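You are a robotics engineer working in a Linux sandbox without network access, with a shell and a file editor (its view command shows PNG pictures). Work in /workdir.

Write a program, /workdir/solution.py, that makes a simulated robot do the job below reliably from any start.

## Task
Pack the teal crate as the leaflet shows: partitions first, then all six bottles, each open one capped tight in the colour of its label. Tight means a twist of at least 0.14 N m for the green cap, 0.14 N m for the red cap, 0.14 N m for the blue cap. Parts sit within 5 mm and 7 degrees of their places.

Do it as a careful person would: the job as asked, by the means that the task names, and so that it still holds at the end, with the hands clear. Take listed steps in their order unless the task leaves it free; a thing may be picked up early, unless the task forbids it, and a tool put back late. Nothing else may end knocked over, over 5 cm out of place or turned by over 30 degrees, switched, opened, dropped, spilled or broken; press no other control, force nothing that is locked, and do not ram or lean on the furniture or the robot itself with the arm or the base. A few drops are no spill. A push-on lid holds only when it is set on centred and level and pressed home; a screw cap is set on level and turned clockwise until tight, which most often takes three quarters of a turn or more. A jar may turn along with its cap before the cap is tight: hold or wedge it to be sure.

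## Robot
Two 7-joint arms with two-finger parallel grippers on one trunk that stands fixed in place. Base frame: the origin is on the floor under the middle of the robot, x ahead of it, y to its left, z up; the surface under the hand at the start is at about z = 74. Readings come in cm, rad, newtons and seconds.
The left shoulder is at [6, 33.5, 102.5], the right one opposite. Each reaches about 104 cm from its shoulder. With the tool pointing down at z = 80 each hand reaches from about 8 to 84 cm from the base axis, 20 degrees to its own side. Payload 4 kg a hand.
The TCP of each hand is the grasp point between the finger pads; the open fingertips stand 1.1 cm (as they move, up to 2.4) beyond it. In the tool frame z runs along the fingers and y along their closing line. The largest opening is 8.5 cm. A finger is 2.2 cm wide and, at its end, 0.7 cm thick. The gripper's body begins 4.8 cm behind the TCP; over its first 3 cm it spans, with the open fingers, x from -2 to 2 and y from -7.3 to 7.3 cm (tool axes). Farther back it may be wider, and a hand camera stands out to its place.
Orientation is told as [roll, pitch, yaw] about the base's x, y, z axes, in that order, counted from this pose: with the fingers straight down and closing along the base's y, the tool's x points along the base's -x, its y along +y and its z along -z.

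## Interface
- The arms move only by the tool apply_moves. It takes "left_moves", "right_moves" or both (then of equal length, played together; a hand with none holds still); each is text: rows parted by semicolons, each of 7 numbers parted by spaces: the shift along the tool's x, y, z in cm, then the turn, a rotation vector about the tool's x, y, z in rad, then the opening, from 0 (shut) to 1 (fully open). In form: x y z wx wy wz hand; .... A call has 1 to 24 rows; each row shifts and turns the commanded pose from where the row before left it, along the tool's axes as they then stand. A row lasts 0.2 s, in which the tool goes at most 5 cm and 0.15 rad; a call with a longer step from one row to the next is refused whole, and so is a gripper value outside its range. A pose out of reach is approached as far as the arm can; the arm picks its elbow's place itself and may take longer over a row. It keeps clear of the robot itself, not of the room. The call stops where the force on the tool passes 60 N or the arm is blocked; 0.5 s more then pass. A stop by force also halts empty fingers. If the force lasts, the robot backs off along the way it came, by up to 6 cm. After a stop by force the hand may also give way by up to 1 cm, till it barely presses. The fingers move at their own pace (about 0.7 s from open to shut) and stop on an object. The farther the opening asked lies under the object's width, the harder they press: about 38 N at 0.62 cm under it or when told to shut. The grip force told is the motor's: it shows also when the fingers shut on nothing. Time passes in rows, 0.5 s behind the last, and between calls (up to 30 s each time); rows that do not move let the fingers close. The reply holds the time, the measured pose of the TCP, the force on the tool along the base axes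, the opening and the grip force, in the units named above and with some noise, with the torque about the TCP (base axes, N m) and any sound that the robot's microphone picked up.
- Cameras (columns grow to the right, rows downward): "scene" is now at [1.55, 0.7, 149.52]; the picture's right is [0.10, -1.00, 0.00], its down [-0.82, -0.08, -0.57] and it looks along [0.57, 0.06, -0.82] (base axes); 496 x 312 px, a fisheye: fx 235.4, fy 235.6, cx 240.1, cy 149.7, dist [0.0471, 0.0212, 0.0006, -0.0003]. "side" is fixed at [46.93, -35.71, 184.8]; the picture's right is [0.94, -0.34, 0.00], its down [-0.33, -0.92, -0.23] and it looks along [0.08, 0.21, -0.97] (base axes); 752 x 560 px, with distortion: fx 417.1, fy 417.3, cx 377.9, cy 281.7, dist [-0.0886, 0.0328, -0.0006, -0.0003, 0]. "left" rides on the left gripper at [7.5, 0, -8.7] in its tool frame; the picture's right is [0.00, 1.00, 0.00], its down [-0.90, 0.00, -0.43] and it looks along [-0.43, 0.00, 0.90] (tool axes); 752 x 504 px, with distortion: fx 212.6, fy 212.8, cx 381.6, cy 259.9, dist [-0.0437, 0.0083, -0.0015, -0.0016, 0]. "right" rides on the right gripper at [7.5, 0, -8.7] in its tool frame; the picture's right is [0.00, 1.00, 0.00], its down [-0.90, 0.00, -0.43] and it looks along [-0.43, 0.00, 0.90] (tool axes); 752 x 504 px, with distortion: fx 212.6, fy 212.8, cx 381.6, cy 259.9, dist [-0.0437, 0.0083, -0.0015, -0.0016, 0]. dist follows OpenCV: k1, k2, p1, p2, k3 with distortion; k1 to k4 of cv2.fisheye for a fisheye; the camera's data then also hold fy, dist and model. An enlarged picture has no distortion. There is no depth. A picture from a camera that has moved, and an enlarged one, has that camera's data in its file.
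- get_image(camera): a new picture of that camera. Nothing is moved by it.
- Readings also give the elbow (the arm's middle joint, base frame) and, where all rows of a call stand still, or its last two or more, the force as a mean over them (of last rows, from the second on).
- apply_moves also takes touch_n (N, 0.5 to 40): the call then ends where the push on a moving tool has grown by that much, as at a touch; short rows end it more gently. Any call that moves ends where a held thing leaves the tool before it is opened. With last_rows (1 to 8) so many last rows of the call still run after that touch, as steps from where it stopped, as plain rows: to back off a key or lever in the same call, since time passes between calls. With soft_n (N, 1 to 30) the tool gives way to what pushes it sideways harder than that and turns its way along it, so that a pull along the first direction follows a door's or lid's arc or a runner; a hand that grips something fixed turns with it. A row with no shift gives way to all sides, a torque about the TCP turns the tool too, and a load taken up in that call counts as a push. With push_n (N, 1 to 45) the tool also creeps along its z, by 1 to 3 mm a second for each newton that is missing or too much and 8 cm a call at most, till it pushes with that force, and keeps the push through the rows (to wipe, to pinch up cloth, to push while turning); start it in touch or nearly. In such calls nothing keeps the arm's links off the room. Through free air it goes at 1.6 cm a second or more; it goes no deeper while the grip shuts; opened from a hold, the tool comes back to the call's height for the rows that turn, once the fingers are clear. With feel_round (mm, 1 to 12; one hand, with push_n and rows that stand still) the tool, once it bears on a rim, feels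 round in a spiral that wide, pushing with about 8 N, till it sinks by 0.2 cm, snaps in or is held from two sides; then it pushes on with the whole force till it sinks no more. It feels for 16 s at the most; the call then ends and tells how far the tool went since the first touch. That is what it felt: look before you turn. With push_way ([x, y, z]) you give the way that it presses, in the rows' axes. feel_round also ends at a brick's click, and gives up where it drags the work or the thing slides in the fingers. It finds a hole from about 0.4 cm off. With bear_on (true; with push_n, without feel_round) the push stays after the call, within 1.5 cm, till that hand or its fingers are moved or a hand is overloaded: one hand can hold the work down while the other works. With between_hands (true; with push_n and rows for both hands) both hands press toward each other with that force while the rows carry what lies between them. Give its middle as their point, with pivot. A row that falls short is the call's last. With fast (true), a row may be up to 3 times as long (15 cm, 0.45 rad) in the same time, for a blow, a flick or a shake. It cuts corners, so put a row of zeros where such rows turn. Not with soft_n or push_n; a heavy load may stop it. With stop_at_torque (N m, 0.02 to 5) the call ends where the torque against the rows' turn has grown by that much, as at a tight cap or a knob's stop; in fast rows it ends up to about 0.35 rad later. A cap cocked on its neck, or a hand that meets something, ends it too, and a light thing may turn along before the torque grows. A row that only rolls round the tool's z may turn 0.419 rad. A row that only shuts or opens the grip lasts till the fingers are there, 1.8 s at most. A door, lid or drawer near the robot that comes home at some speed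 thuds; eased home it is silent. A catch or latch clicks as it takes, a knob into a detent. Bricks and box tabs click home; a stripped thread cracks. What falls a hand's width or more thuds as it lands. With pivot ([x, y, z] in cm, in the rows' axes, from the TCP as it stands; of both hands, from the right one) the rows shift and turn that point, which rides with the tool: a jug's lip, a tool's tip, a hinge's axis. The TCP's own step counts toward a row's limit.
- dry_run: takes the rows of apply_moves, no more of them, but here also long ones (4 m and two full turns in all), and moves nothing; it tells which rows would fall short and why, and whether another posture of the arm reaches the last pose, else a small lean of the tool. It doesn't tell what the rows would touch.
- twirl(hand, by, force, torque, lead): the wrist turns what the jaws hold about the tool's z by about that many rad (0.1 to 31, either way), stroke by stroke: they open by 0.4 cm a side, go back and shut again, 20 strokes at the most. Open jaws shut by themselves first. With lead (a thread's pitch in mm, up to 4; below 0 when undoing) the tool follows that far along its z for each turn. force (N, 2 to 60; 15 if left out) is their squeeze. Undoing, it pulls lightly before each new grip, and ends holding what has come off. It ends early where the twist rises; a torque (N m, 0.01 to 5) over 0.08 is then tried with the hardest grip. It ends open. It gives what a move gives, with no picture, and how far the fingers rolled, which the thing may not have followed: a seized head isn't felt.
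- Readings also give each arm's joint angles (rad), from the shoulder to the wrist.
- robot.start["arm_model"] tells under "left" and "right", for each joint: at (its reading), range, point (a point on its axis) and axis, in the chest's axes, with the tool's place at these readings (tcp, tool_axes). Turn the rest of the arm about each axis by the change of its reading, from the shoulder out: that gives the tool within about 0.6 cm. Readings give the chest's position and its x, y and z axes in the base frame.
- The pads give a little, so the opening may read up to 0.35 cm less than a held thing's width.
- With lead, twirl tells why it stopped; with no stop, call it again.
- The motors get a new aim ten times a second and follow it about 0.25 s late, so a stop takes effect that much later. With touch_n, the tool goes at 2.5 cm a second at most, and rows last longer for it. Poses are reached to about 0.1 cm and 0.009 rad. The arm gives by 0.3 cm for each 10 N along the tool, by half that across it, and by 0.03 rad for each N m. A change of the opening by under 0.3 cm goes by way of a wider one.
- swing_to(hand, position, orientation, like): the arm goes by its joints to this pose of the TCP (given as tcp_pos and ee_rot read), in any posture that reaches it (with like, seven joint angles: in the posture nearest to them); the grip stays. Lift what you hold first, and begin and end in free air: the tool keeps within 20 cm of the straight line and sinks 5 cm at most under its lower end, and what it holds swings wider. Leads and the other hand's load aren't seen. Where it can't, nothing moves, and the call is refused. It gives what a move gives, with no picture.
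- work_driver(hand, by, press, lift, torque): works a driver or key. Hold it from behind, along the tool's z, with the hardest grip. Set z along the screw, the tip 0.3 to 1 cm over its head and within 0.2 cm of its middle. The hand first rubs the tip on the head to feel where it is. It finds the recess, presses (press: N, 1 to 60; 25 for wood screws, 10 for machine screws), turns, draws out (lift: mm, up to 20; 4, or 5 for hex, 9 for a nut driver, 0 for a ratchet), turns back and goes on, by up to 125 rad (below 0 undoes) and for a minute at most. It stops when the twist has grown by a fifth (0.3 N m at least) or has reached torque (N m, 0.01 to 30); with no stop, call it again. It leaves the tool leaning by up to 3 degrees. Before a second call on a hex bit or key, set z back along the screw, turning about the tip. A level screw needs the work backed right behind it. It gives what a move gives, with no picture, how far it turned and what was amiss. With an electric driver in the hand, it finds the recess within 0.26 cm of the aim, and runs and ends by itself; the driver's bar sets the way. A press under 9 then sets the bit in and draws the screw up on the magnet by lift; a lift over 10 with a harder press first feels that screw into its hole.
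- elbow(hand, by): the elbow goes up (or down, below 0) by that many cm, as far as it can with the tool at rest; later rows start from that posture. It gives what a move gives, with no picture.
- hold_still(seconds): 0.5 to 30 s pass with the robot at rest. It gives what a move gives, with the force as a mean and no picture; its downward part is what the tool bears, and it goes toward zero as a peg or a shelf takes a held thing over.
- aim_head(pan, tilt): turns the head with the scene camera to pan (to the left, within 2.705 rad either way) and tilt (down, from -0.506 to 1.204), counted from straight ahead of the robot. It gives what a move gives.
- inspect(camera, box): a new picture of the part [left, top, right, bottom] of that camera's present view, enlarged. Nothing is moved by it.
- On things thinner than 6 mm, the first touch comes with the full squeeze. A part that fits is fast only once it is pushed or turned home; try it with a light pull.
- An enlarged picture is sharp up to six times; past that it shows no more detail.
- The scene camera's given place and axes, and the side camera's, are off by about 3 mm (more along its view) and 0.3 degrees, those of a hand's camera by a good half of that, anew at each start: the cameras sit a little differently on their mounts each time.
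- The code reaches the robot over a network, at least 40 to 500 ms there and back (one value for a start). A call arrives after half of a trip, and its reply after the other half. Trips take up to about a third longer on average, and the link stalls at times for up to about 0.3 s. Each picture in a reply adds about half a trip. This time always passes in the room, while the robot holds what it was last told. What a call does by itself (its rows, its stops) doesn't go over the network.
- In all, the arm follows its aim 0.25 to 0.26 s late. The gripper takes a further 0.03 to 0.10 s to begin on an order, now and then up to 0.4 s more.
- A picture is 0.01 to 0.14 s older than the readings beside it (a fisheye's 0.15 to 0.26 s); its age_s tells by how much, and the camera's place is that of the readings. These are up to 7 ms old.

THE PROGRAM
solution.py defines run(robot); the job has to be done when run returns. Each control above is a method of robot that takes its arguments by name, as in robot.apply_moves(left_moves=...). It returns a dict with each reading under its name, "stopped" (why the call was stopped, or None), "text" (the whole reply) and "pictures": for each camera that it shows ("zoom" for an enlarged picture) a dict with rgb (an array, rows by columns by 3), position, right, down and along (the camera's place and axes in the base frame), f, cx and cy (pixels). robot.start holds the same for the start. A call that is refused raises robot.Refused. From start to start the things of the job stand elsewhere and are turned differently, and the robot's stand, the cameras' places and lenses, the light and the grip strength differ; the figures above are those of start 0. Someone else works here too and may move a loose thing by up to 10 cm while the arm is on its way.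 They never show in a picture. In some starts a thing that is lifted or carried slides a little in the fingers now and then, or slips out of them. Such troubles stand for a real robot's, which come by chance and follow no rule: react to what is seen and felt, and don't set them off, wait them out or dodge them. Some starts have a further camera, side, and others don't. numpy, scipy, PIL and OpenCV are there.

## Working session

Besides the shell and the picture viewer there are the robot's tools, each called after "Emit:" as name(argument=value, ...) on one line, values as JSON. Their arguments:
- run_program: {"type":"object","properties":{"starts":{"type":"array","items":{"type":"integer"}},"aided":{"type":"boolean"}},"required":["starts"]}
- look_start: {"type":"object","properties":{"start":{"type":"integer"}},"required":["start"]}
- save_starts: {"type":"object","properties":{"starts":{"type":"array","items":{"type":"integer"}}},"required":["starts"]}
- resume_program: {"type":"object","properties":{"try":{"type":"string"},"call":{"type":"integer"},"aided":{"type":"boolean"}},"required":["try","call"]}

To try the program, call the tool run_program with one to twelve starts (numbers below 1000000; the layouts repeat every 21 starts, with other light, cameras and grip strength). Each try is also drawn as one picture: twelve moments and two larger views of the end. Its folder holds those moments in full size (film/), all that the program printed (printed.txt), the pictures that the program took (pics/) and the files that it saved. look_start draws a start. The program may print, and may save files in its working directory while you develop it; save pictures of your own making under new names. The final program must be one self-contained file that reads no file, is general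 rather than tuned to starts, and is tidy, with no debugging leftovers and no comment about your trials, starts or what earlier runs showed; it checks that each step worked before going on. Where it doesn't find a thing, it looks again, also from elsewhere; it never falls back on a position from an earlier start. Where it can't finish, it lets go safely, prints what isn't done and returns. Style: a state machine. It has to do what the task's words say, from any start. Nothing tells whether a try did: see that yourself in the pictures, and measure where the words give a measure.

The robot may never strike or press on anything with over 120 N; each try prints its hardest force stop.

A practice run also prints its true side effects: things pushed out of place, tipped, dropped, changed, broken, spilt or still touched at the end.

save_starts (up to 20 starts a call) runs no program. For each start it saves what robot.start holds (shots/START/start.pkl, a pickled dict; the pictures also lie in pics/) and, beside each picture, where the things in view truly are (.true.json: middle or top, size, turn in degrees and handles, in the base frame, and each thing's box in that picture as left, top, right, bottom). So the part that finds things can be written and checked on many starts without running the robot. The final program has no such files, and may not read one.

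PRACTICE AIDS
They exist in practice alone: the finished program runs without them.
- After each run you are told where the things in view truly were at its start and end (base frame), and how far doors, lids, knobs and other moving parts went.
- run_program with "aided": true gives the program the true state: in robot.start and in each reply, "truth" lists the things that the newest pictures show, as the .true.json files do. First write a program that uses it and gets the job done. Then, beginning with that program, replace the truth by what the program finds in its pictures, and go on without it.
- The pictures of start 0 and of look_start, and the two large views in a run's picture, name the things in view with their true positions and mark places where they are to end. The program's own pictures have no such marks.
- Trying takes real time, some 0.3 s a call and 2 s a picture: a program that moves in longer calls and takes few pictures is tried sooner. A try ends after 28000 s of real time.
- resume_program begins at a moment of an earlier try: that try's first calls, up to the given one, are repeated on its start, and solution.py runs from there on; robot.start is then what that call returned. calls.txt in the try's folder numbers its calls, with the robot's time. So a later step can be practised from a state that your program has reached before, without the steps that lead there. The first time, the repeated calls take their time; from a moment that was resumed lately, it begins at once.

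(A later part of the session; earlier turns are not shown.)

```bash
cd /workdir && cat src/1_model.py src/2_arm.py
```

```text
"""Packs the teal sauce crate as its leaflet shows: partitions, capped bottles, open bottles, caps.

Lengths are in cm, angles in rad. A pose is (x, y, z, roll, pitch, yaw) in the base frame; a frame is its
4 x 4 matrix. A thing's frame lies in the middle of its foot. A hand's frame lies in its TCP, with x pointing
away from its camera, y along the closing line and z up towards the wrist.
"""
import contextlib
import itertools
from dataclasses import dataclass, replace

import cv2
import numpy as np
from scipy import ndimage
from scipy.sparse.csgraph import dijkstra
from scipy.spatial.transform import Rotation

TABLE = 74.0
CLEAR = TABLE + 16.2            # whatever is above this passes over every bottle, also those in the crate
ALOFT = TABLE + 24.0            # a hand that swings at this height stays above every bottle
OVERHEAD = TABLE + 37.0         # and at this height so does whatever it holds
CRATE_FLOOR, CRATE_RIM = 0.5, 6.8
PITCH = 5.4                     # from one cell of the crate to the next
PLATE_HEIGHT, PLATE_THICKNESS = 6.0, 0.3
GROOVE_FLOOR, GROOVES = 0.6, (-3.8, 0.0, 3.8)
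CAP_RADIUS, CAP_HEIGHT = 1.6, 1.6
CAP_LOOSE, CAP_HOME = 13.0, 12.7        # height of a cap's foot on its bottle, set on and screwed down
FULL_OPENING = 8.5
TURN = 2 * np.pi

# Name, colour of the contents, colour of label and cap, cell (column, row), whether it comes capped.
BOTTLES = (
    ("ketchup", "dark red", "white", (-1, 1), True),
    ("fish sauce", "brown", "yellow", (0, 1), True),
    ("chilli sauce", "orange", "black", (1, 1), True),
    ("vinegar", "cream", "green", (-1, -1), False),
    ("soy sauce", "black", "red", (0, -1), False),
    ("cooking oil", "gold", "blue", (1, -1), False),
)


# ---------------------------------------------------------------------------------------------- geometry

def frame(pose):
    pose = np.asarray(pose, float)
    flat = pose.reshape(-1, 6)
    result = np.tile(np.eye(4), (len(flat), 1, 1))
    result[:, :3, :3] = Rotation.from_euler("xyz", flat[:, 3:]).as_matrix()
    result[:, :3, 3] = flat[:, :3]
    return result.reshape(pose.shape[:-1] + (4, 4))


def at(x=0.0, y=0.0, z=0.0, roll=0.0, pitch=0.0, yaw=0.0):
    """Frames from pose parts, which may be arrays."""
    return frame(np.stack(np.broadcast_arrays(x, y, z, roll, pitch, yaw), -1))


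def pose_of(frames):
    angles = Rotation.from_matrix(frames[..., :3, :3].reshape(-1, 3, 3)).as_euler("xyz")
    return np.concatenate([frames[..., :3, 3], angles.reshape(frames.shape[:-2] + (3,))], -1)


def carried(frames, points):
    """Points given in the frames' axes, in the axes that the frames are given in."""
    return points @ np.swapaxes(frames[..., :3, :3], -1, -2) + frames[..., None, :3, 3]


def lifted(poses, rise):
    result = np.array(poses, float)
    result[..., 2] += rise
    return result


def nudged(frames, changes, pivots=None):
    """The frames after changes that are given in the pivots' axes, or else in level axes at the frames."""
    if pivots is None:
        pivots = at(*np.moveaxis(frames[..., :3, 3], -1, 0), yaw=np.arctan2(-frames[..., 0, 1], frames[..., 1, 1]))
    return pivots @ frame(changes) @ np.linalg.inv(pivots) @ frames


def levelled(place):
    """The frame tipped about its origin until the axis that is nearest to upright is so."""
    axis = place[:3, abs(place[2, :3]).argmax()]
    result = place.copy()
    result[:3, :3] = Rotation.align_vectors([(0, 0, np.sign(axis[2]))], [axis])[0].as_matrix() @ place[:3, :3]
    return result


def wrapped(angle):
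    return (angle + np.pi) % TURN - np.pi


def norm(vectors):
    return np.linalg.norm(vectors, axis=-1)


def distance(before, after):
    """How far a thing has moved, with a turn counted at 8 cm from its middle."""
    return norm(after[..., :3, 3] - before[..., :3, 3]) + 8 * norm(after[..., :3, 0] - before[..., :3, 0])


def ring(radius, z, count=12):
    angles = np.arange(count) * TURN / count
    return np.stack([radius * np.cos(angles), radius * np.sin(angles), np.full(count, z)], 1)


def grid(*axes):
    return np.array(list(itertools.product(*axes)), float)


def outline(half_x, half_y, z, spacing=0.7):
    xs, ys = (np.linspace(-half, half, int(2 * half / spacing) + 2) for half in (half_x, half_y))
    return np.vstack([grid(xs, (-half_y, half_y), [z]), grid((-half_x, half_x), ys, [z])])


def fingertips(opening):
    """How far the fingertips stand beyond the TCP; the fingers swing on an arc."""
    return np.sqrt(5.75 ** 2 - (opening / 2 - 0.57) ** 2) - 3.3


def hand_boxes(opening):
    """The half of a hand with y > 0 as boxes, each with its span in x, y and z."""
    pad, tip = opening / 2, -fingertips(opening)
    return np.array([
        [(-1.1, 1.1), (pad, pad + 0.75), (tip, tip + 0.6)],
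        [(-1.1, 1.1), (pad, pad + 1.3), (tip + 0.6, tip + 3.75)],
        [(-2.0, 2.0), (pad, min(pad + 3.5, 7.3)), (tip + 3.7, 4.8)],
        [(-2.2, 2.2), (0.0, 6.3 + pad / 4), (4.8, 7.8)],
        [(-4.4, 5.7), (0.0, 4.6), (7.8, 35.0)],
        [(-9.7, -3.7), (0.0, 2.2), (8.3, 11.7)],
        [(-7.5, 0.0), (0.0, 4.6), (15.0, 18.5)],
    ])


def hand_skin(opening, spacing=1.0):
    """Points along the edges of a hand's boxes."""
    points = []
    for box in hand_boxes(opening):
        for axis, (low, high) in enumerate(box):
            spans = list(box)
            spans[axis] = np.linspace(low, high, int((high - low) / spacing) + 2)
            points.append(grid(*spans))
    points = np.vstack(points)
    return np.vstack([points, points * (1, -1, 1)])


def clearance(poses, opening, obstacles):
    """The gap between a hand at each of the poses and the nearest obstacle point or the table."""
    frames, boxes = frame(poses), hand_boxes(opening)
    corners = hand_skin(opening, spacing=100)
    gaps = carried(frames, corners)[..., 2].min(-1) - TABLE + 0.5
    for index, inverse in enumerate(np.linalg.inv(frames)):
        local = carried(inverse, obstacles)
        local = local[(norm(local[:, :2]) < 12) & (local[:, 2] > -4.5)]
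        if len(local):
            local[:, 1] = abs(local[:, 1])
            outside = abs(local[:, None] - boxes.mean(2)) - np.ptp(boxes, axis=2) / 2
            gap = norm(np.maximum(outside, 0)) + np.minimum(outside.max(2), 0)
            gaps[index] = min(gaps[index], gap.min())
    return gaps


# ------------------------------------------------------------------------------------------------ things

BOARD = at(y=6.7, z=13.25, roll=1.103)      # the middle of the leaflet, which leans back from its front edge


@dataclass
class Piece:
    """A convex piece of a thing, of one colour."""
    colour: str
    corners: np.ndarray
    spots: np.ndarray           # points that show its colour
    facing: np.ndarray = None   # the way each spot faces, if another piece may hide it


def block(colour, half_x, half_y, low, high, spacing=3.0):
    spots = [outline(half_x - 0.1, half_y - 0.1, z, spacing) for z in (low, high)]
    return Piece(colour, grid((-half_x, half_x), (-half_y, half_y), (low, high)), np.vstack(spots))


def turned(colour, *profile):
    """A round piece from the radii and heights of its profile."""
    radii, heights = np.transpose(profile)
    slope = (radii[0] - radii[-1]) / np.ptp(heights)
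    spots = [ring(np.interp(z, heights, radii) - 0.04, z, 11) for z in heights[0] + np.ptp(heights) * np.array([0.2, 0.7])]
    return Piece(colour, np.vstack([ring(*point, 48) for point in profile]), np.vstack(spots),
                 np.tile(ring(1, slope, 11), (2, 1)))


def cap_piece(colour, foot):
    corners = [ring(radius, foot + z, 48) for radius, z in ((1.58, 0.05), (1.58, 1.43), (1.48, 1.58))]
    return Piece(colour, np.vstack(corners), np.vstack([ring(1.3, foot + z, 7) for z in (0.2, 1.5)]))


@dataclass(eq=False)
class Thing:
    name: str
    kind: str                   # leaflet, crate, holder, plate, bottle or cap
    colour: str                 # of a bottle: that of its label
    contents: str = ""
    length: float = 0.0
    capped: bool = False
    seat: np.ndarray = None     # its place in the crate's frame
    bottle: "Thing" = None      # the bottle that a cap belongs on
    frame: np.ndarray = None    # where it was last seen
    base: "Thing" = None        # the crate or holder that it stands in
    tight: bool = False
    failures: int = 0

    @property
    def position(self):
        return self.frame[:3, 3]

    @property
    def packed(self):
        return self.base is not None and self.base.kind == "crate"

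    @property
    def round(self):
        return self.kind in ("bottle", "cap")

    @property
    def fallen(self):
        """Whether it is a part that neither stands on the table nor is in the holder or in its place."""
        stands = self.round and self.frame[2, 2] > 0.999 and abs(self.position[2] - TABLE) < 0.1
        return self.seat is not None and self.base is None and not stands

    @property
    def middle(self):
        return self.frame @ at(z=self.height / 2)

    @property
    def height(self):
        return {"plate": PLATE_HEIGHT, "cap": CAP_HEIGHT, "bottle": CAP_HOME + CAP_HEIGHT}[self.kind]

    @property
    def width(self):
        """What the gripper reads when it holds the thing."""
        if self.kind == "plate":
            return PLATE_THICKNESS
        return 2.5 if self.kind == "bottle" and not self.capped else 3.15

    @property
    def ends(self):
        """The two ends of its foot, in its own frame."""
        return grid((-self.length / 2, self.length / 2), [0], [0])

    def lose(self):
        self.frame, self.base, self.tight = None, None, False

    def rest(self):
        """Takes it to stand, or a partition to lie, level on the table if it very nearly does."""
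        axis, rise = (2, self.height / 2) if self.round else (1, PLATE_THICKNESS / 2)
        if abs(self.frame[2, axis]) > 0.997 and abs(self.middle[2, 3] - TABLE - rise) < 0.3:
            middle = at(*self.middle[:3, 3]) if self.frame[2, 2] > 0.9 else levelled(self.middle)
            middle[2, 3] = TABLE + rise
            self.frame = middle @ at(z=-self.height / 2)

    def pieces(self):
        """What a camera sees of the thing."""
        if self.kind == "leaflet":
            return [Piece("paper", carried(BOARD, outline(21.0, 14.85, 0, 100)), carried(BOARD, outline(20.4, 14.3, 0, 3)))]
        if self.kind == "crate":
            return [block("teal", 8.18, 5.44, 0.0, 6.7), block("teal", 9.46, 3.56, 6.18, 6.58),
                    block("teal", 8.16, 5.68, 6.13, 6.66), block("teal", 8.16, 5.68, 0.25, 0.8)]
        if self.kind == "holder":
            return [Piece("wood", grid((-8.47, 8.47), (-5.47, 5.47), (0.0, 1.98)),
                          grid(np.linspace(-8.1, 8.1, 10), (-5.1, -2.7, -1.1, 1.1, 2.7, 5.1), [2.0]))]
        if self.kind == "plate" and self.base:
            return [block("tan", self.length / 2 - 0.02, PLATE_THICKNESS / 2, 5.84, 5.84, spacing=0.4)]
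        if self.kind == "plate":
            half = self.length / 2 - 0.02
            return [Piece("card", grid((-half, half), (-0.15, 0.15), (0.05, 5.9)),
                          grid(np.linspace(0.4 - half, half - 0.4, 10), [0], (0.45, 2.1, 3.9, 5.5)))]
        if self.kind == "cap":
            return [cap_piece(self.colour, 0.0)]
        return [turned(self.contents, (2.15, 0.5), (2.25, 4.15)), turned(self.colour, (2.32, 4.15), (2.32, 7.92)),
                turned(self.contents, (2.28, 7.92), (2.02, 9.0), (1.58, 10.35))
                ] + [cap_piece(self.colour, CAP_HOME)] * self.capped

    def solids(self):
        """The corners of convex solids that make up what the thing hides."""
        if self.kind == "crate":
            ends = grid((-8.1, -2.7, 2.7, 8.1), (-5.5, 0, 5.5), [0])[[0, 1, 2, 5, 8, 11, 10, 9, 6, 3, 0]]
            solids = [np.vstack([wall, lifted(wall, CRATE_RIM)]) for wall in zip(ends, ends[1:])]
            solids += [grid((8.1 * side, 9.5 * side), (-3.6, 3.6), [6.5]) for side in (1, -1)]
        elif self.kind == "plate":
            solids = [grid((-self.length / 2, self.length / 2), (-0.15, 0.15), (0, PLATE_HEIGHT))]
        else:
            solids = [piece.corners for piece in self.pieces()]
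        return [carried(self.frame, corners) for corners in solids]

    def surroundings(self, margin):
        """The corners of a box round the thing."""
        corners = np.vstack([piece.corners for piece in self.pieces()])
        low, high = corners.min(0) - margin, corners.max(0) + margin
        heights = (-margin, high[2]) if self.fallen else (0, high[2] - margin)
        return carried(self.frame, grid((low[0], high[0]), (low[1], high[1]), heights))

    def halo(self):
        """Points just outside its first piece."""
        if self.kind == "plate":
            return carried(at(z=PLATE_HEIGHT / 2, roll=np.pi / 2), outline(self.length / 2 + 0.7, 3.7, 0, 2.0))
        return ring(2.2, 0.8) if self.kind == "cap" else ring(3.0, 2.0)

    def plain_patch(self):
        """Points that look all alike if the thing is the right way up: a cap's top, or where a partition has no slot."""
        if self.kind == "cap":
            return np.vstack([ring(radius, CAP_HEIGHT, 16) for radius in np.arange(0.6, 1.45, 0.08)])
        slots, heights = ((-PITCH / 2, PITCH / 2), (0.6, 2.4)) if self.length > 2 * PITCH else ([0], (3.6, 5.4))
        return np.vstack([grid(x + np.arange(-0.7, 0.7, 0.07), [0], np.linspace(*heights, 7)) for x in slots])

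    def skin(self):
        """Points on the thing that a hand has to stay clear of."""
        if self.kind == "leaflet":
            points = [carried(BOARD, grid(np.linspace(-22, 22, 25), np.linspace(-15, 15.5, 18), [0.7]))]
        elif self.kind == "crate":
            points = [outline(8.25, 5.7, z) for z in (CRATE_RIM, 3.5)] + [
                outline(7.95, 5.25, CRATE_RIM), grid((-9.5, 9.5), np.linspace(-3.6, 3.6, 9), [6.2]),
                grid((-3.2, -2.2, 2.2, 3.2), (-4.65, 4.65), [6.1]), grid((-7.35, 7.35), (-0.5, 0.5), [6.1])]
        elif self.kind == "holder":
            points = [grid(np.linspace(-8.5, 8.5, 18), np.linspace(-5.5, 5.5, 12), [2.0])]
        elif self.kind == "plate":
            heights = (PLATE_HEIGHT, 4.5) if self.base else np.linspace(0, PLATE_HEIGHT, 7)
            points = [outline(self.length / 2, PLATE_THICKNESS / 2, z, 0.5) for z in heights]
        elif self.kind == "cap":
            points = [ring(radius, z) for radius, z in ((0.7, 1.6), (1.6, 1.6), (1.6, 0.8), (1.6, 0.0))]
        else:
            neck = ((0.7, 14.3), (1.6, 14.3), (1.6, 12.7)) if self.capped else ((1.3, 14.0), (1.5, 12.4))
            body = ((1.4, 11.0), (1.8, 10.0), (2.1, 9.0), (2.3, 7.8), (2.3, 5.2), (2.3, 2.6), (2.2, 0.2))
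            points = [ring(radius, z) for radius, z in neck + body]
        return carried(self.frame, np.vstack(points))


def skins(things, *but):
    """The points that a hand has to stay clear of, from all things whose place is known but the given ones."""
    return np.vstack([np.zeros((1, 3))] + [thing.skin() for thing in things
                                           if thing.frame is not None and thing not in but])


def parts_list():
    """The partitions, bottles and caps, in the leaflet's order."""
    plates = [Thing("long partition", "plate", "tan", length=15.6, seat=at(z=CRATE_FLOOR))] + [
        Thing(f"{which} short partition", "plate", "tan", length=10.2,
              seat=at(x=side * PITCH / 2, z=CRATE_FLOOR, yaw=np.pi / 2))
        for which, side in (("first", -1), ("second", 1))]
    bottles = [Thing(f"{name} bottle", "bottle", label, contents, capped=capped,
                     seat=at(column * PITCH, row * PITCH / 2, CRATE_FLOOR))
               for name, contents, label, (column, row), capped in BOTTLES]
    caps = [Thing(f"{bottle.colour} cap", "cap", bottle.colour, bottle=bottle, seat=bottle.seat @ at(z=CAP_HOME))
            for bottle in bottles if not bottle.capped]
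    return plates + bottles + caps


class Trouble(Exception):
    """A step did not work out."""


# -------------------------------------------------------------------------------------------------- arms

class Arm:
    """One arm: its readings, its moves, and a model of its joints to rehearse moves with."""

    TO_TOOL = np.array([-1.0, 1.0, -1.0])       # from the hand's axes to those of the rows
    UPRIGHT = np.array([0.0, 0.5, 0.0, 1.3, 0.0, np.pi - 1.8, 0.0])
    WRIST = 30.95                               # from the TCP to the wrist

    def __init__(self, robot, name, readings):
        self.robot, self.name, self.readings = robot, name, readings
        self.side = 1 if name == "left" else -1
        model = readings["arm_model"][name]
        chest = np.eye(4)
        chest[:3, :3], chest[:3, 3] = np.transpose(readings["chest axes"]), readings["chest position"]
        self.zero, self.limits = np.array(model["at"]), np.array(model["range"])
        self.points = carried(chest, np.array(model["point"]))
        self.axes = np.array(model["axis"]) @ chest[:3, :3].T
        self.axes /= norm(self.axes)[:, None]
        self.end = np.eye(4)
        self.end[:3, :3], self.end[:3, 3] = np.transpose(model["tool_axes"]) * self.TO_TOOL, model["tcp"]
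        self.end = chest @ self.end
        self.shoulder = self.points[1]
        self.aim = self.unwound(self.reading("tcp_pos", "ee_rot"), self.joints)
        self.opening = FULL_OPENING
        self.load = self.hold = None            # the thing in the hand, and the hand's frame in that thing's frame
        self.grasp = None                       # how it was taken, and the way to put it down
        self.rest = self.unwound([40.0, 44.0 * self.side, TABLE + 36, 0.0, -0.4, -1.0 * self.side])
        self.rest_joints = self.posture(self.rest)

    # Readings

    def reading(self, *names):
        return np.hstack([self.readings[f"{self.name}_{name}"] for name in names])

    @property
    def joints(self):
        return self.reading("joint angles")

    @property
    def width(self):
        return self.reading("grip_width")[0]

    @property
    def pose(self):
        return self.near_aim(self.reading("tcp_pos", "ee_rot"))

    @property
    def holding(self):
        """Whether the fingers stand as far apart as the load is wide."""
        return bool(self.load) and abs(self.width - self.grasp.width) < (0.17 if self.grasp.width < 1 else 0.35)

    def near_aim(self, poses):
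        """The same poses with their yaw within half a turn of the present aim."""
        return np.concatenate([poses[..., :5], self.aim[5] + wrapped(poses[..., 5:] - self.aim[5])], -1)

    def unwound(self, poses, joints=None):
        """The same poses with the yaw that keeps the last joint within its range, or that goes with its angle."""
        poses = np.array(poses, float)
        out = poses[..., :3] - self.shoulder
        middle = np.arctan2(out[..., 1], out[..., 0]) + np.pi - (0 if joints is None else self.side * joints[6])
        poses[..., 5] = middle + wrapped(poses[..., 5] - middle)
        return poses

    # Model

    def chain(self, joints):
        """For each set of joint angles: the hand's frame, and a point on each joint's axis and its direction."""
        total = np.tile(np.eye(4), (len(joints), 1, 1))
        points, axes = np.empty((2, len(joints), 7, 3))
        for index, (point, axis) in enumerate(zip(self.points, self.axes)):
            points[:, index], axes[:, index] = total[:, :3, :3] @ point + total[:, :3, 3], total[:, :3, :3] @ axis
            step = np.tile(np.eye(4), (len(joints), 1, 1))
            step[:, :3, :3] = Rotation.from_rotvec(np.outer(joints[:, index] - self.zero[index], axis)).as_matrix()
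            step[:, :3, 3] = point - step[:, :3, :3] @ point
            total = total @ step
        return total @ self.end, points, axes

    def links(self, joints):
        """Points along the arm from its shoulder to its gripper, for each set of joint angles."""
        points = self.chain(joints.reshape(-1, 7))[1][:, (1, 3, 5, 6)]
        points = [points[:, :-1] + share * np.diff(points, axis=1) for share in np.linspace(0, 1, 6)]
        return np.concatenate(points, 1).reshape(joints.shape[:-1] + (-1, 3))

    def follow(self, joints, goals):
        """One step of least joint motion towards the goal frames, and how far off they were."""
        hand, points, axes = self.chain(joints)
        jacobian = np.concatenate([np.cross(axes, hand[:, None, :3, 3] - points) / 100, axes], 2)
        turn = Rotation.from_matrix(goals[:, :3, :3] @ np.swapaxes(hand[:, :3, :3], 1, 2)).as_rotvec()
        error = np.hstack([(goals[:, :3, 3] - hand[:, :3, 3]) / 100, turn])
        weights = np.linalg.solve(np.swapaxes(jacobian, 1, 2) @ jacobian + 3e-5 * np.eye(6), error[..., None])
        return joints + np.clip((jacobian @ weights)[..., 0], -0.5, 0.5), 100 * norm(error)

    def rehearse(self, routes, joints=None):
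        """Plays routes of poses through, from the given joint angles or else from an elbow-up posture.

        Returns the joint angles at each pose and each route's strain, infinite where the arm cannot follow.
        """
        count = len(routes)
        from_upright = joints is None
        joints = np.tile(self.UPRIGHT if from_upright else joints, (count, 1))
        last = self.unwound(pose_of(self.chain(joints[:1])[0]), joints[0])
        postures, room = [], np.full((count, 7), np.inf)
        for goal in np.swapaxes(routes, 0, 1):
            way = goal - last
            steps = int(max(norm(way[:, :3]).max() / 7, abs(way[:, 3:]).max() / 0.35)) + 1
            for share in np.append(np.arange(1, steps + 1) / steps, [1, 1]):
                goals = frame(last + share * way)
                joints, miss = self.follow(self.follow(joints, goals)[0], goals)
                if postures or (not from_upright and share > 0.3) or share == 1:
                    room = np.minimum(room, np.minimum(joints - self.limits[:, 0], self.limits[:, 1] - joints))
            room[miss > 0.1] = 0
            postures.append(joints)
            last = goal
        strain = 12 * (np.maximum(0.5 - room, 0) ** 2).sum(1)
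        return np.stack(postures, 1), np.where(room.min(1) > 0.13, strain, np.inf)

    def posture(self, pose):
        """Joint angles for the pose, with the elbow up."""
        postures, strain = self.rehearse(pose[None, None])
        if np.isinf(strain[0]):
            raise Trouble(f"the {self.name} hand does not reach {pose[:3].round()}")
        return postures[0, 0]

    def aloft(self, poses, rise=0.0):
        """The poses at a height from which the arm may swing, and higher by at least the given rise."""
        return self.eased(lifted(poses, np.maximum(ALOFT - poses[..., 2], rise)))

    def overhead(self, pose):
        """The pose at a height from which the arm may swing with a load."""
        return self.eased(lifted(pose, max(OVERHEAD - pose[2], 0)))

    def eased(self, poses, reach=70.5):
        """The poses, tipped outwards about the TCP as far as it takes to bring the wrist within reach."""
        frames = frame(poses)
        out = frames[..., :3, 3] - self.shoulder
        axis = np.cross(out, (0, 0, 1))
        axis /= norm(axis)[..., None]
        for _ in range(40):
            too_far = norm(out + self.WRIST * frames[..., :3, 2]) > reach
            if not too_far.any():
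                break
            tip = Rotation.from_rotvec((0.02 * too_far[..., None] * axis).reshape(-1, 3)).as_matrix()
            frames[..., :3, :3] = tip.reshape(frames.shape[:-2] + (3, 3)) @ frames[..., :3, :3]
        result = pose_of(frames)
        result[..., 5] = poses[..., 5] + wrapped(result[..., 5] - poses[..., 5])
        return result

    # Moves

    def call(self, control, **arguments):
        reply = getattr(self.robot, control)(**arguments)
        self.readings.update(reply)
        if self.load:
            self.load.frame = frame(self.pose) @ np.linalg.inv(self.hold)
        return reply

    def move(self, *poses, pace=2.5, spin=0.13, opening=None, **options):
        """Goes through the poses by so many cm and rad a row (pace may be one for each). Tells why it stopped."""
        path = [self.aim]
        for pose, step in zip(poses, np.broadcast_to(pace, len(poses))):
            way = pose - path[-1]
            count = int(max(norm(way[:3]) / step, norm(way[3:]) / spin)) + 1
            path += list(path[-1] + np.outer(np.arange(1, count + 1) / count, way))
        if opening is not None:
            self.opening = opening
        frames = frame(path)
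        steps = np.linalg.inv(frames[:-1]) @ frames[1:]
        rows = np.column_stack([steps[:, :3, 3] * self.TO_TOOL,
                                Rotation.from_matrix(steps[:, :3, :3]).as_rotvec() * self.TO_TOOL,
                                np.full(len(steps), self.opening / FULL_OPENING)])
        for first in range(0, len(rows), 24):
            text = ";".join(" ".join(f"{value:.5f}" for value in row) for row in rows[first:first + 24])
            stopped = self.call("apply_moves", **{f"{self.name}_moves": text}, **options)["stopped"]
            self.aim = path[min(first + 24, len(rows))]
            if stopped:
                self.resync(path[first:first + 25])
                return stopped
        if "push_n" in options or norm((self.pose - self.aim)[:3]) > 0.6:
            self.aim = self.pose
        return None

    def resync(self, path):
        """Takes the measured pose, which lies somewhere on the path, as the aim."""
        self.aim = min(path, key=lambda pose: abs(wrapped(pose[5] - self.pose[5])))
        self.aim = self.pose

    def go(self, *poses, **options):
        """A move through free air that has to arrive."""
        stopped = self.move(*poses, **options)
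        if stopped or norm((self.pose - poses[-1])[:3]) > 1.0:
            raise Trouble(f"the {self.name} hand did not get through: {stopped or 'out of reach'}")

    def settle(self, pose, tolerance=0.05):
        """Goes to the pose and takes out what error is left."""
        self.go(pose, pace=1.0)
        for _ in range(3):
            self.wait()
            error = pose - self.pose
            if norm(error[:3]) + 5 * norm(error[3:]) < 2 * tolerance:
                break
            self.move(self.aim + 0.8 * error)
            self.aim = np.array(pose)

    def take(self, thing, grasp):
        """Shuts the fingers on the thing."""
        self.grip(0)
        self.load, self.grasp, self.hold = thing, grasp, grasp.hold
        if not self.holding:
            raise Trouble(f"the fingers of the {self.name} hand shut to {self.width} cm")

    def grip(self, opening):
        return self.move(self.aim, opening=opening)

    def wait(self, seconds=0.5):
        self.call("hold_still", seconds=seconds)

    def swing(self, pose, joints):
        """Goes by the joints into the given posture."""
        try:
            self.call("swing_to", hand=self.name, position=pose[:3].tolist(),
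                      orientation=wrapped(pose[3:]).tolist(), like=joints.tolist())
        except self.robot.Refused as refusal:
            raise Trouble(f"the {self.name} arm cannot swing there: {refusal}")
        self.aim = self.unwound(pose, self.joints)
        if norm((self.pose - self.aim)[:3]) > 1.0:
            self.aim = self.unwound(self.pose, self.joints)
            raise Trouble(f"the {self.name} arm did not end its swing")
```

```bash
cd /workdir && cat src/4_plan.py src/4b_rescue.py
```

```text
# ---------------------------------------------------------------------------------------------- planning

YAWS = np.arange(24) * TURN / 24
WIDE = {"plate": 2.6, "bottle": 6.0, "cap": 5.4}        # opening with which a thing is approached
SKIM = {"plate": 9.0, "bottle": 3.0, "cap": 2.5}      # how high over the bare table a thing is carried
STRIDE = 2.0                                            # from one pose to the next on its way
SLACK = 0.75                                            # how much wider than a thing the fingers let go of it
SHOULDER_WIDTH, SHOULDER_HEIGHT = 3.45, 11.14           # where a bottle is held against the twist of its cap


def holds_of(thing):
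    """Ways to hold a thing, as frames of the hand in the thing's frame, and what speaks against each."""
    tips = fingertips(thing.width)
    if thing.kind == "plate":
        offsets = (0.0,) if thing.length > 3 * PITCH - 1 else (-PITCH / 2, PITCH / 2)
        offset, lean = grid(offsets, np.radians((0, -15, 15, -28, 28, -40, 40))).T
        pinch = at(x=offset, z=PLATE_HEIGHT - 1.9 + 1.6 * abs(lean), pitch=-lean)
    elif thing.kind == "bottle":
        lean = np.radians((0, 10, 18, 26, 34, 42, 50))
        pinch = at(z=12.9 + 0.9 * lean, pitch=-lean)
    else:
        lean = np.radians((0, -8, 8, -16, 16, -24, 24, -32))
        pinch = at(z=0.3 + 1.1 * np.sin(abs(lean)) + 0.8 * np.cos(lean), pitch=-lean)
    return pinch @ at(z=tips - 0.8), 4 * lean ** 2 + 0.5 * abs(lean)


def stands_of(thing, base, may_tip):
    """The frames that are as good as the given one for the thing, and what speaks against each."""
    if thing.kind != "plate":
        return at(*base[:3, 3], yaw=YAWS), np.zeros(len(YAWS))
    yaw, tip = grid((0, np.pi), (0, -0.05, 0.05, -0.1, 0.1, -0.15, 0.15, -0.2, 0.2) if may_tip else [0]).T
    return base @ at(z=0.7, roll=tip, yaw=yaw) @ at(z=-0.7), 60 * tip ** 2 + 80 * np.maximum(abs(tip) - 0.1, 0)


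def crowding(poses, opening, obstacles):
    gaps = clearance(poses, opening, obstacles)
    return np.where(gaps > 0, 4 * np.maximum(1 - gaps, 0) ** 2, np.inf)


def descents(arm, stands, holds, rise):
    """For each stand and hold: the hand's pose aloft over the stand, a given rise above it, and at it."""
    low = arm.unwound(pose_of(stands @ holds).reshape(-1, 6))
    near = low.copy()
    near[:, :3] += rise * np.broadcast_to(stands, (stands @ holds).shape)[..., :3, 2].reshape(-1, 3)
    return np.stack([arm.aloft(near, 10 - rise), near, low], 1)


def rate_descents(arm, routes, opening, obstacles, joints=None):
    postures, cost = arm.rehearse(routes, joints)
    possible = np.isfinite(cost)
    if possible.any():
        low, above = routes[possible, -1], routes[possible, -2]
        cost[possible] += np.max([crowding(poses, opening, obstacles) for poses in (low, (low + above) / 2, above)], 0)
    return postures, cost


def pick_routes(arm, thing, stands, holds):
    routes = descents(arm, stands, holds, rise=4.2)
    if thing.kind == "plate":
        routes[:, 1] = arm.eased(routes[:, 1], reach=72.0)
    return routes


def place_routes(arm, thing, seats, holds):
    return descents(arm, seats, holds, rise=entry_height(thing) + 0.6)


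def entry_height(thing):
    """How far above its seat a thing comes into the crate or onto its bottle."""
    return 14.0 - CAP_HOME if thing.kind == "cap" else CRATE_RIM - CRATE_FLOOR


def strokes(yaws, cost, limit=3.0):
    """For poses round a cap: how many steps a hand can turn clockwise from each, and their mean cost."""
    order = np.argsort(yaws)
    counts, total = np.zeros(len(yaws), int), np.array(cost)
    for before, index in zip(order, order[1:]):
        if max(cost[before], cost[index]) < cost.min() + limit:
            counts[index], total[index] = counts[before] + 1, total[before] + cost[index]
    return counts, total / (counts + 1)


def rate_places(arm, thing, routes, obstacles, joints=None):
    """The cost of each route to a seat, for one hold; a cap also needs room to be turned."""
    cost = rate_descents(arm, routes, thing.width + SLACK, obstacles, joints)[1]
    if thing.kind == "cap":
        for part in np.split(np.arange(len(routes)), len(routes) // len(YAWS)):
            counts, mean = strokes(routes[part, -1, 5], cost[part])
            cost[part] = np.where(counts >= 3, mean + 8 / np.maximum(counts, 1), np.inf)
    return cost


@dataclass
class Grasp:
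    cost: float
    arm: Arm
    hold: np.ndarray            # the hand in the frame of the thing
    width: float                # of the thing between the fingers
    opening: float              # with which they come
    route: np.ndarray           # poses on the way to the thing, the last of them round it
    joints: np.ndarray          # the posture at the first of them


def cheapest(plans):
    return min((plan for plan in plans if plan and np.isfinite(plan.cost)), key=lambda plan: plan.cost, default=None)


def plan_transfer(arms, thing, seat, things):
    """The best hand and grasp to bring a thing from where it is to the seat, or None."""
    holds, hold_cost = holds_of(thing)
    stands, stand_cost = stands_of(thing, thing.frame, may_tip=True)
    seats = stands_of(thing, seat, may_tip=False)[0]
    plans = []
    for arm in arms:
        picks = pick_routes(arm, thing, stands[None], holds[:, None])
        pick_cost = rate_descents(arm, picks, WIDE[thing.kind], skins(things, thing))[1].reshape(len(holds), -1)
        pick_cost += stand_cost
        if np.isinf(pick_cost).all():
            continue
        places = place_routes(arm, thing, seats[None], holds[:, None])
        place_cost = rate_places(arm, thing, places, skins(things, thing, thing.bottle)).reshape(len(holds), -1)
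        picks, places = picks.reshape(len(holds), -1, 3, 6), places.reshape(len(holds), -1, 3, 6)
        total = (hold_cost[:, None, None] + pick_cost[:, :, None] + place_cost[:, None]
                 + 0.08 * abs(picks[:, :, None, 2, 5] - places[:, None, :, 2, 5]))
        hold, stand, place = np.unravel_index(np.argsort(total, axis=None)[:60], total.shape)
        postures, strain = arm.rehearse(np.hstack([picks[hold, stand][:, (0, 1, 2, 1, 0)], places[hold, place]]))
        cost = total[hold, stand, place] + strain
        best = cost.argmin()
        plans.append(Grasp(cost[best], arm, holds[hold[best]], thing.width, WIDE[thing.kind],
                           picks[hold[best], stand[best]], postures[best, 0]))
    return cheapest(plans)


def way_round(arm, goal, things):
    """The corners of a short way for the arm's load to the goal that leads over as few things as it can."""
    start, hazard = arm.load.position[:2], np.zeros((400, 400), np.float32)
    for thing in sorted(things, key=lambda thing: thing.skin()[:, 2].max()):
        points = thing.skin()
        cv2.fillConvexPoly(hazard, cv2.convexHull(np.int32(2 * points[:, :2] + (0, 200))), points[:, 2].max() - TABLE)
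    size = 17 + 2 * int(0.6 * arm.load.length)
    hazard = cv2.dilate(hazard, cv2.getStructuringElement(cv2.MORPH_ELLIPSE, (size, size)))
    nodes = grid(np.arange(44, 82, 3), np.arange(-54, 50, 3))
    reach = max(norm([start, goal] - arm.shoulder[:2]).max(), 66)
    nodes = nodes[(norm(nodes - start) + norm(nodes - goal) < norm(goal - start) + 22)
                  & (norm(nodes - arm.shoulder[:2]) < reach + 1)]
    nodes = np.vstack([start, goal, nodes])
    legs = nodes - nodes[:, None]
    cells = np.int32(2 * (nodes[:, None, None] + np.linspace(0, 1, 40)[:, None] * legs[:, :, None]) + (0, 200))
    cost = norm(legs) * (1 + hazard[cells[..., 1], cells[..., 0]].mean(2)) + 2
    onward, corners = dijkstra(cost, indices=1, return_predecessors=True)[1], [0]
    while corners[-1] != 1:
        corners.append(onward[corners[-1]])
    return nodes[corners]


def way_over(arm, corners, yaw, obstacles):
    """Poses that carry the arm's load along the corners and to the yaw, and its height over the table in each.

    The load stays low wherever it can, so that it comes to no harm if it slips.
    """
    load = arm.load
    x, y = np.vstack([corners[:1]] + [np.linspace(start, end, int(norm(end - start) / STRIDE) + 2)[1:]
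                                      for start, end in zip(corners, corners[1:])]).T
    yaws = np.linspace(arm.aim[5], yaw, len(x))

    def poses():
        result = pose_of(at(x, y, TABLE + heights, yaw=yaws) @ arm.hold)
        result[:, 5] = yaws + wrapped(result[:, 5] - yaws)
        return arm.eased(result, reach=72.7)

    around = carried(np.linalg.inv(at(x, y, TABLE, yaw=yaws)), obstacles)
    near = np.hypot(np.maximum(abs(around[..., 0]) - load.length / 2, 0), around[..., 1]) < (1.6 if load.length else 3.3)
    heights = np.maximum((near * (around[..., 2] + (2.2 if load.length else 1.5))).max(1), SKIM[load.kind])
    cramped = heights < CLEAR - TABLE
    while cramped.any():
        cramped[cramped] = clearance(poses()[cramped], load.width, obstacles) < 1.0
        heights += 2 * cramped
        cramped &= heights < CLEAR - TABLE
    heights = ndimage.grey_closing(ndimage.maximum_filter1d(heights, 3), 5)
    return poses(), heights


def plan_carry(arm, route, things):
    """Poses that bring the arm's load over the end of the route, with its heights, or None if the arm cannot."""
    others = [thing for thing in things if thing.frame is not None and thing is not arm.load]
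    corners = way_round(arm, (frame(route[-1]) @ np.linalg.inv(arm.hold))[:2, 3], others)
    for corners in (corners, corners[[0, -1]]):
        poses, heights = way_over(arm, corners, route[-1, 5], skins(others))
        if np.isfinite(arm.rehearse(np.vstack([poses[::2], poses[-1:], route[1:]])[None], arm.joints)[1][0]):
            return poses, heights
    return None


def plan_delivery(arm, seat, things):
    """The best route that sets the arm's load on the seat, and the poses and heights on the way there."""
    load = arm.load
    routes = place_routes(arm, load, stands_of(load, seat, may_tip=False)[0], arm.hold)
    cost = rate_places(arm, load, routes, skins(things, load, load.bottle), arm.joints)
    cost += 0.08 * abs(routes[:, 2, 5] - arm.aim[5])
    for best in np.argsort(cost)[:min(4, np.isfinite(cost).sum())]:
        way = plan_carry(arm, routes[best], things)
        if way:
            return routes[best], *way
    raise Trouble("the hand cannot bring it to its place")


def lookout(arm, point, turn, height):
    """A pose over the point; with a turn of 0 the camera is on the side of the shoulder, with pi beyond the point."""
    out = point[:2] - arm.shoulder[:2]
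    return arm.eased(np.array([*point[:2] - 2 * out / norm(out), TABLE + height, 0, 0, np.arctan2(out[1], out[0]) + turn]))


def over_mouth(arm, bottle, camera):
    """A pose, at the arm's present yaw, that puts the camera (a point in the hand's frame) over the bottle."""
    pose = np.array([*bottle.position + (0, 0, 19.5), 0, 0, arm.aim[5]])
    for _ in range(3):
        pose[:2] += bottle.position[:2] - carried(frame(arm.eased(pose)), camera[None])[0, :2]
    return arm.eased(pose)


def about_axis(pose, point, angles):
    """The pose turned by each of the angles about the upright axis through the point."""
    angles = np.asarray(angles, float)
    result = pose_of(at(*point, yaw=angles) @ at(*-np.asarray(point)) @ frame(pose))
    result[..., 5] = pose[5] + angles
    return result


def steps(first, last):
    """Angles from one to the other, a row apart."""
    return np.linspace(first, last, int(abs(last - first) / 0.13) + 2)[1:]


def free_turn(arm, point, way, obstacles):
    """How far the hand can turn from where it is, the given way round the upright axis through the point."""
    arc = about_axis(arm.aim, point, way * YAWS[1:])
    routes = arc[np.minimum.outer(*[np.arange(len(arc))] * 2)]
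    cost = rate_descents(arm, routes, 2 * CAP_RADIUS + SLACK, obstacles, arm.joints)[1]
    return way * YAWS[1] * np.cumprod(cost < 5).sum()


def closeness(candidates, other):
    """What speaks against each set of link points for being near those of the other arm."""
    apart = norm(candidates[:, :, None] - other).min((1, 2))
    return np.where(apart > 12, 0.1 * np.maximum(17 - apart, 0) ** 2, np.inf)


@dataclass
class Tightening:
    cost: float
    holder: Arm
    holder_route: np.ndarray    # poses high beside the bottle, beside it, and round its shoulder
    holder_joints: np.ndarray
    turner: Arm
    turner_route: np.ndarray    # poses high above the cap, just above it, and round it where a stroke begins
    turner_joints: np.ndarray
    stroke: float


def side_routes(arm, foot, outwards):
    """Routes that take a bottle in the crate by its shoulder from outside, and what speaks against each."""
    skew, lean, upturned = grid((0, -0.2, 0.2, -0.5, 0.5, -0.85, 0.85, -1.2, 1.2), np.radians((82, 75)), (0, 1)).T
    heading = np.arctan2(-outwards[1], -outwards[0]) + skew
    back = -4.5 * np.column_stack([np.cos(heading), np.sin(heading), np.zeros((len(heading), 4))])
    low = arm.unwound(pose_of(at(*foot[:2], foot[2] + SHOULDER_HEIGHT, pitch=lean * (2 * upturned - 1),
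                                 yaw=heading + np.pi * upturned) @ at(z=1.8)))
    high = lifted(low + back, 12.5)
    high[:, 4] *= 0.6
    from_behind = 20 * np.maximum(-np.cos(heading) - 0.2, 0)
    return np.stack([high, low + back, low], 1), abs(skew) + upturned + from_behind


def plan_tightening(arms, cap, foot, outwards, obstacles):
    """The best way for one hand to hold the bottle at the foot from the side while the other turns its cap."""
    holds, hold_cost = holds_of(cap)
    plans = []
    for holder, turner in itertools.permutations(arms):
        sides, side_cost = side_routes(holder, foot, outwards)
        side_postures, strain = rate_descents(holder, sides, SHOULDER_WIDTH + 1.0, obstacles)
        side_links = holder.links(side_postures)
        side_cost += strain + closeness(side_links.reshape(len(sides), -1, 3), turner.links(turner.rest_joints))
        tops = pick_routes(turner, cap, at(*foot[:2], foot[2] + CAP_HOME + 0.2, yaw=YAWS)[None], holds[:, None])
        top_postures, top_cost = rate_descents(turner, tops, cap.width + SLACK, obstacles)
        top_cost += np.repeat(hold_cost, len(YAWS))
        possible = np.isfinite(top_cost)
        for side in np.argsort(side_cost)[:4]:
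            if np.isinf(side_cost[side]) or not possible.any():
                break
            hand = carried(frame(sides[side, 2]), hand_skin(SHOULDER_WIDTH))
            cost = top_cost + closeness(turner.links(top_postures[:, 2]), side_links[side, 2])
            cost[possible] += crowding(tops[possible, 2], cap.width + SLACK, hand)
            for part, count in itertools.product(np.split(np.arange(len(tops)), len(holds)), (2, 3, 4)):
                order = part[np.argsort(tops[part, 2, 5])]
                worst = np.lib.stride_tricks.sliding_window_view(cost[order], count + 1).max(1)
                top = order[worst.argmin() + count]
                plans.append(Tightening(side_cost[side] + worst.min() + 3 / count,
                                        holder, sides[side], side_postures[side, 0],
                                        turner, tops[top], top_postures[top, 0], count * YAWS[1]))
    return cheapest(plans)


# -------------------------------------------------------------------------- planning for what has fallen

GAPE = 1.4                      # how much wider than a fallen thing the fingers come
STEEPEST = np.radians(63)       # how far a hand may lean down at the table


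@dataclass
class Rescue:
    cost: float
    pick: Grasp
    landing: Grasp              # the hand that brings the thing upright, to the table or to its seat
    giving: Grasp = None        # both hands in mid-air, if the thing has to pass from one to the other
    taking: Grasp = None


def all_holds(thing):
    """All sorts of ways to hold a thing: pairs of a width and frames of the hand in the thing's frame."""
    if thing.kind == "plate":
        offsets = (0, -PITCH / 2, PITCH / 2, 1.5 - thing.length / 2, thing.length / 2 - 1.5)
        x, z, pitch, flip = grid(offsets, (1.6, 4.4), YAWS, (0, np.pi)).T
        tips = [(thing.width, at(x, 0, z, pitch=pitch) @ at(z=-0.8, yaw=flip))]
        x, roll, depth, lean, flip = grid(offsets, (-np.pi / 2, np.pi / 2), (0.3, 1.3), (0, -0.35, 0.35), (0, np.pi)).T
        tips += [(PLATE_HEIGHT - 0.15, at(x, 0, PLATE_HEIGHT / 2, roll=roll)
                  @ at(z=1.1 * np.sin(abs(lean)) - depth, pitch=lean, yaw=flip))]
    else:
        pitch, yaw = grid(YAWS, np.arctan2(*thing.frame[2, 1::-1]) + YAWS[::2]).T
        spots = ((thing.width, 13.3, 0.8), (4.5, 6.5, 1.2)) if thing.kind == "bottle" else (
            (thing.width, 0.8, 0.1), (thing.width, 0.8, 0.5))
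        tips = [(width, at(z=z, pitch=pitch, yaw=yaw) @ at(z=-depth)) for width, z, depth in spots]
    return [(width, frames @ at(z=fingertips(width))) for width, frames in tips]


def lean_of(hands):
    return np.arccos(np.clip(hands[..., 2, 2], -1, 1))


def off_centre(place, thing, holds):
    """What speaks against each hold for the twist that the thing's weight has on it."""
    return 0.04 * norm((place @ holds)[..., :2, 3] - (place @ at(z=thing.height / 2))[:2, 3]) ** 2


def plan_picks(arms, thing, things):
    """The best ways to take the thing as it lies."""
    picks = []
    for arm, (width, holds) in itertools.product(arms, all_holds(thing)):
        lowest = carried(thing.frame @ holds, hand_skin(width, spacing=100))[..., 2].min(1)
        holds = holds[(lean_of(thing.frame @ holds) < STEEPEST) & (lowest > TABLE - 0.2)]
        if len(holds):
            routes = descents(arm, thing.frame @ holds, np.eye(4), rise=4.5)
            postures, cost = rate_descents(arm, routes, width + GAPE, skins(things))
            cost += 2 * lean_of(thing.frame @ holds) ** 2 + off_centre(thing.frame, thing, holds)
            cost += np.where(lean_of(holds) < STEEPEST, lean_of(holds) ** 2, 5)
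            picks += [Grasp(cost[index], arm, holds[index], width, width + GAPE, routes[index], postures[index, 0])
                      for index in np.argsort(cost)[:10] if np.isfinite(cost[index])]
    return sorted(picks, key=lambda pick: pick.cost)


def plan_landing(arm, thing, hold, width, seat, things):
    """The best way to bring a partition that is held so to its seat, or anything else to a bare spot of the table."""
    obstacles = skins(things, thing)
    if thing.round:
        spots = grid(np.arange(47, 68, 3), np.arange(-40, 36, 3))
        room = np.minimum(norm(spots[:, None] - obstacles[:, :2]).min(1), 11)
        spot = spots[(norm(spots - (54, 14 * arm.side)) - 8 * room).argmin()]
        routes = descents(arm, at(*spot, TABLE, yaw=YAWS), hold, rise=3.0)
    else:
        routes = place_routes(arm, thing, stands_of(thing, seat, may_tip=False)[0], hold)
    postures, cost = rate_descents(arm, routes, width + SLACK, obstacles)
    best = cost.argmin()
    cost = cost[best] + off_centre(np.eye(4), thing, hold) * 3 + 2 * lean_of(hold) ** 2
    return Grasp(cost, arm, hold, width, width + GAPE, routes[best], postures[best, 0])


def second_holds(thing, pick):
    """The best holds from above, with their widths, that keep clear of the thing and of the hand that has it."""
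    far_up = at(z=2 * OVERHEAD)
    first = np.vstack([carried(far_up @ pick.hold @ at(z=back), hand_skin(opening, spacing=0.7))
                       for back, opening in ((0, pick.width), (0, pick.opening), (2, pick.opening), (5, pick.opening))])
    obstacles = np.vstack([first, carried(far_up @ np.linalg.inv(thing.frame), thing.skin())])
    width, holds = all_holds(thing)[thing.kind == "cap"]
    holds = holds[lean_of(holds) < 0.8]
    cost = 3 * off_centre(np.eye(4), thing, holds) + 2 * lean_of(holds) ** 2
    cost += np.max([crowding(pose_of(far_up @ holds @ at(z=back)), width + GAPE, obstacles) for back in (0, 2, 5)], 0)
    return [(cost[index], holds[index], width) for index in np.argsort(cost)[:5] if np.isfinite(cost[index])]


def plan_meeting(thing, pick, landing, things):
    """Where in mid-air the thing best passes from the hand that picks it up to the one that lands it."""
    random = np.random.default_rng(thing.failures)
    spots = at(*random.uniform((44, -8, OVERHEAD), (58, 8, OVERHEAD + 3), (4000, 3)).T)
    spots[:, :3, :3] = Rotation.random(len(spots), random).as_matrix()
    spots = spots @ at(z=-thing.height / 2)
    cost = np.zeros(len(spots))
    for grasp in (pick, landing):
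        poses = pose_of(spots @ grasp.hold)
        cost += 2 * norm((spots @ grasp.hold)[:, :3, 2] - (-0.3, 0.75 * grasp.arm.side, 0.6)) ** 2
        cost[(abs(poses[:, 3]) > 2) | (abs(poses[:, 4]) > 1.2)] = np.inf
    likely = np.argsort(cost)[:150]
    cost, ways = cost[likely], []
    for grasp in (pick, landing):
        routes = descents(grasp.arm, spots[likely] @ grasp.hold, np.eye(4), rise=9.0)[:, 1:]
        postures, strain = rate_descents(grasp.arm, routes, grasp.opening, skins(things, thing))
        links = grasp.arm.links(postures)
        cost += strain + np.where(links[..., 2].min((1, 2)) > CLEAR + 8, 0, np.inf)
        ways.append((routes, postures, links[:, 1]))
    cost += [closeness(one[None], other)[0] for one, other in zip(ways[0][2], ways[1][2])]
    best = cost.argmin()
    return [replace(grasp, cost=cost[best], route=routes[best], joints=postures[best, index])
            for grasp, (routes, postures, _), index in zip((pick, landing), ways, (1, 0))]


def plan_rescue(arms, thing, seat, things):
    """The best way to get the thing upright, with one hand or else with both, or None."""
    picks, plans = plan_picks(arms, thing, things), []
    for pick in [pick for pick in picks if lean_of(pick.hold) < STEEPEST][:12]:
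        landing = plan_landing(pick.arm, thing, pick.hold, pick.width, seat, things)
        plans.append(Rescue(pick.cost + landing.cost, pick, landing))
    for pick in picks:
        if cheapest(plans) and cheapest(plans).cost < pick.cost + 8:
            break
        other = arms[pick.arm is arms[0]]
        landing = cheapest(replace(landing, cost=landing.cost + cost) for cost, hold, width in second_holds(thing, pick)
                           for landing in [plan_landing(other, thing, hold, width, seat, things)])
        if landing:
            giving, taking = plan_meeting(thing, pick, landing, things)
            plans.append(Rescue(pick.cost + landing.cost + giving.cost / 2 + 3, pick, landing, giving, taking))
    return cheapest(plans)
```

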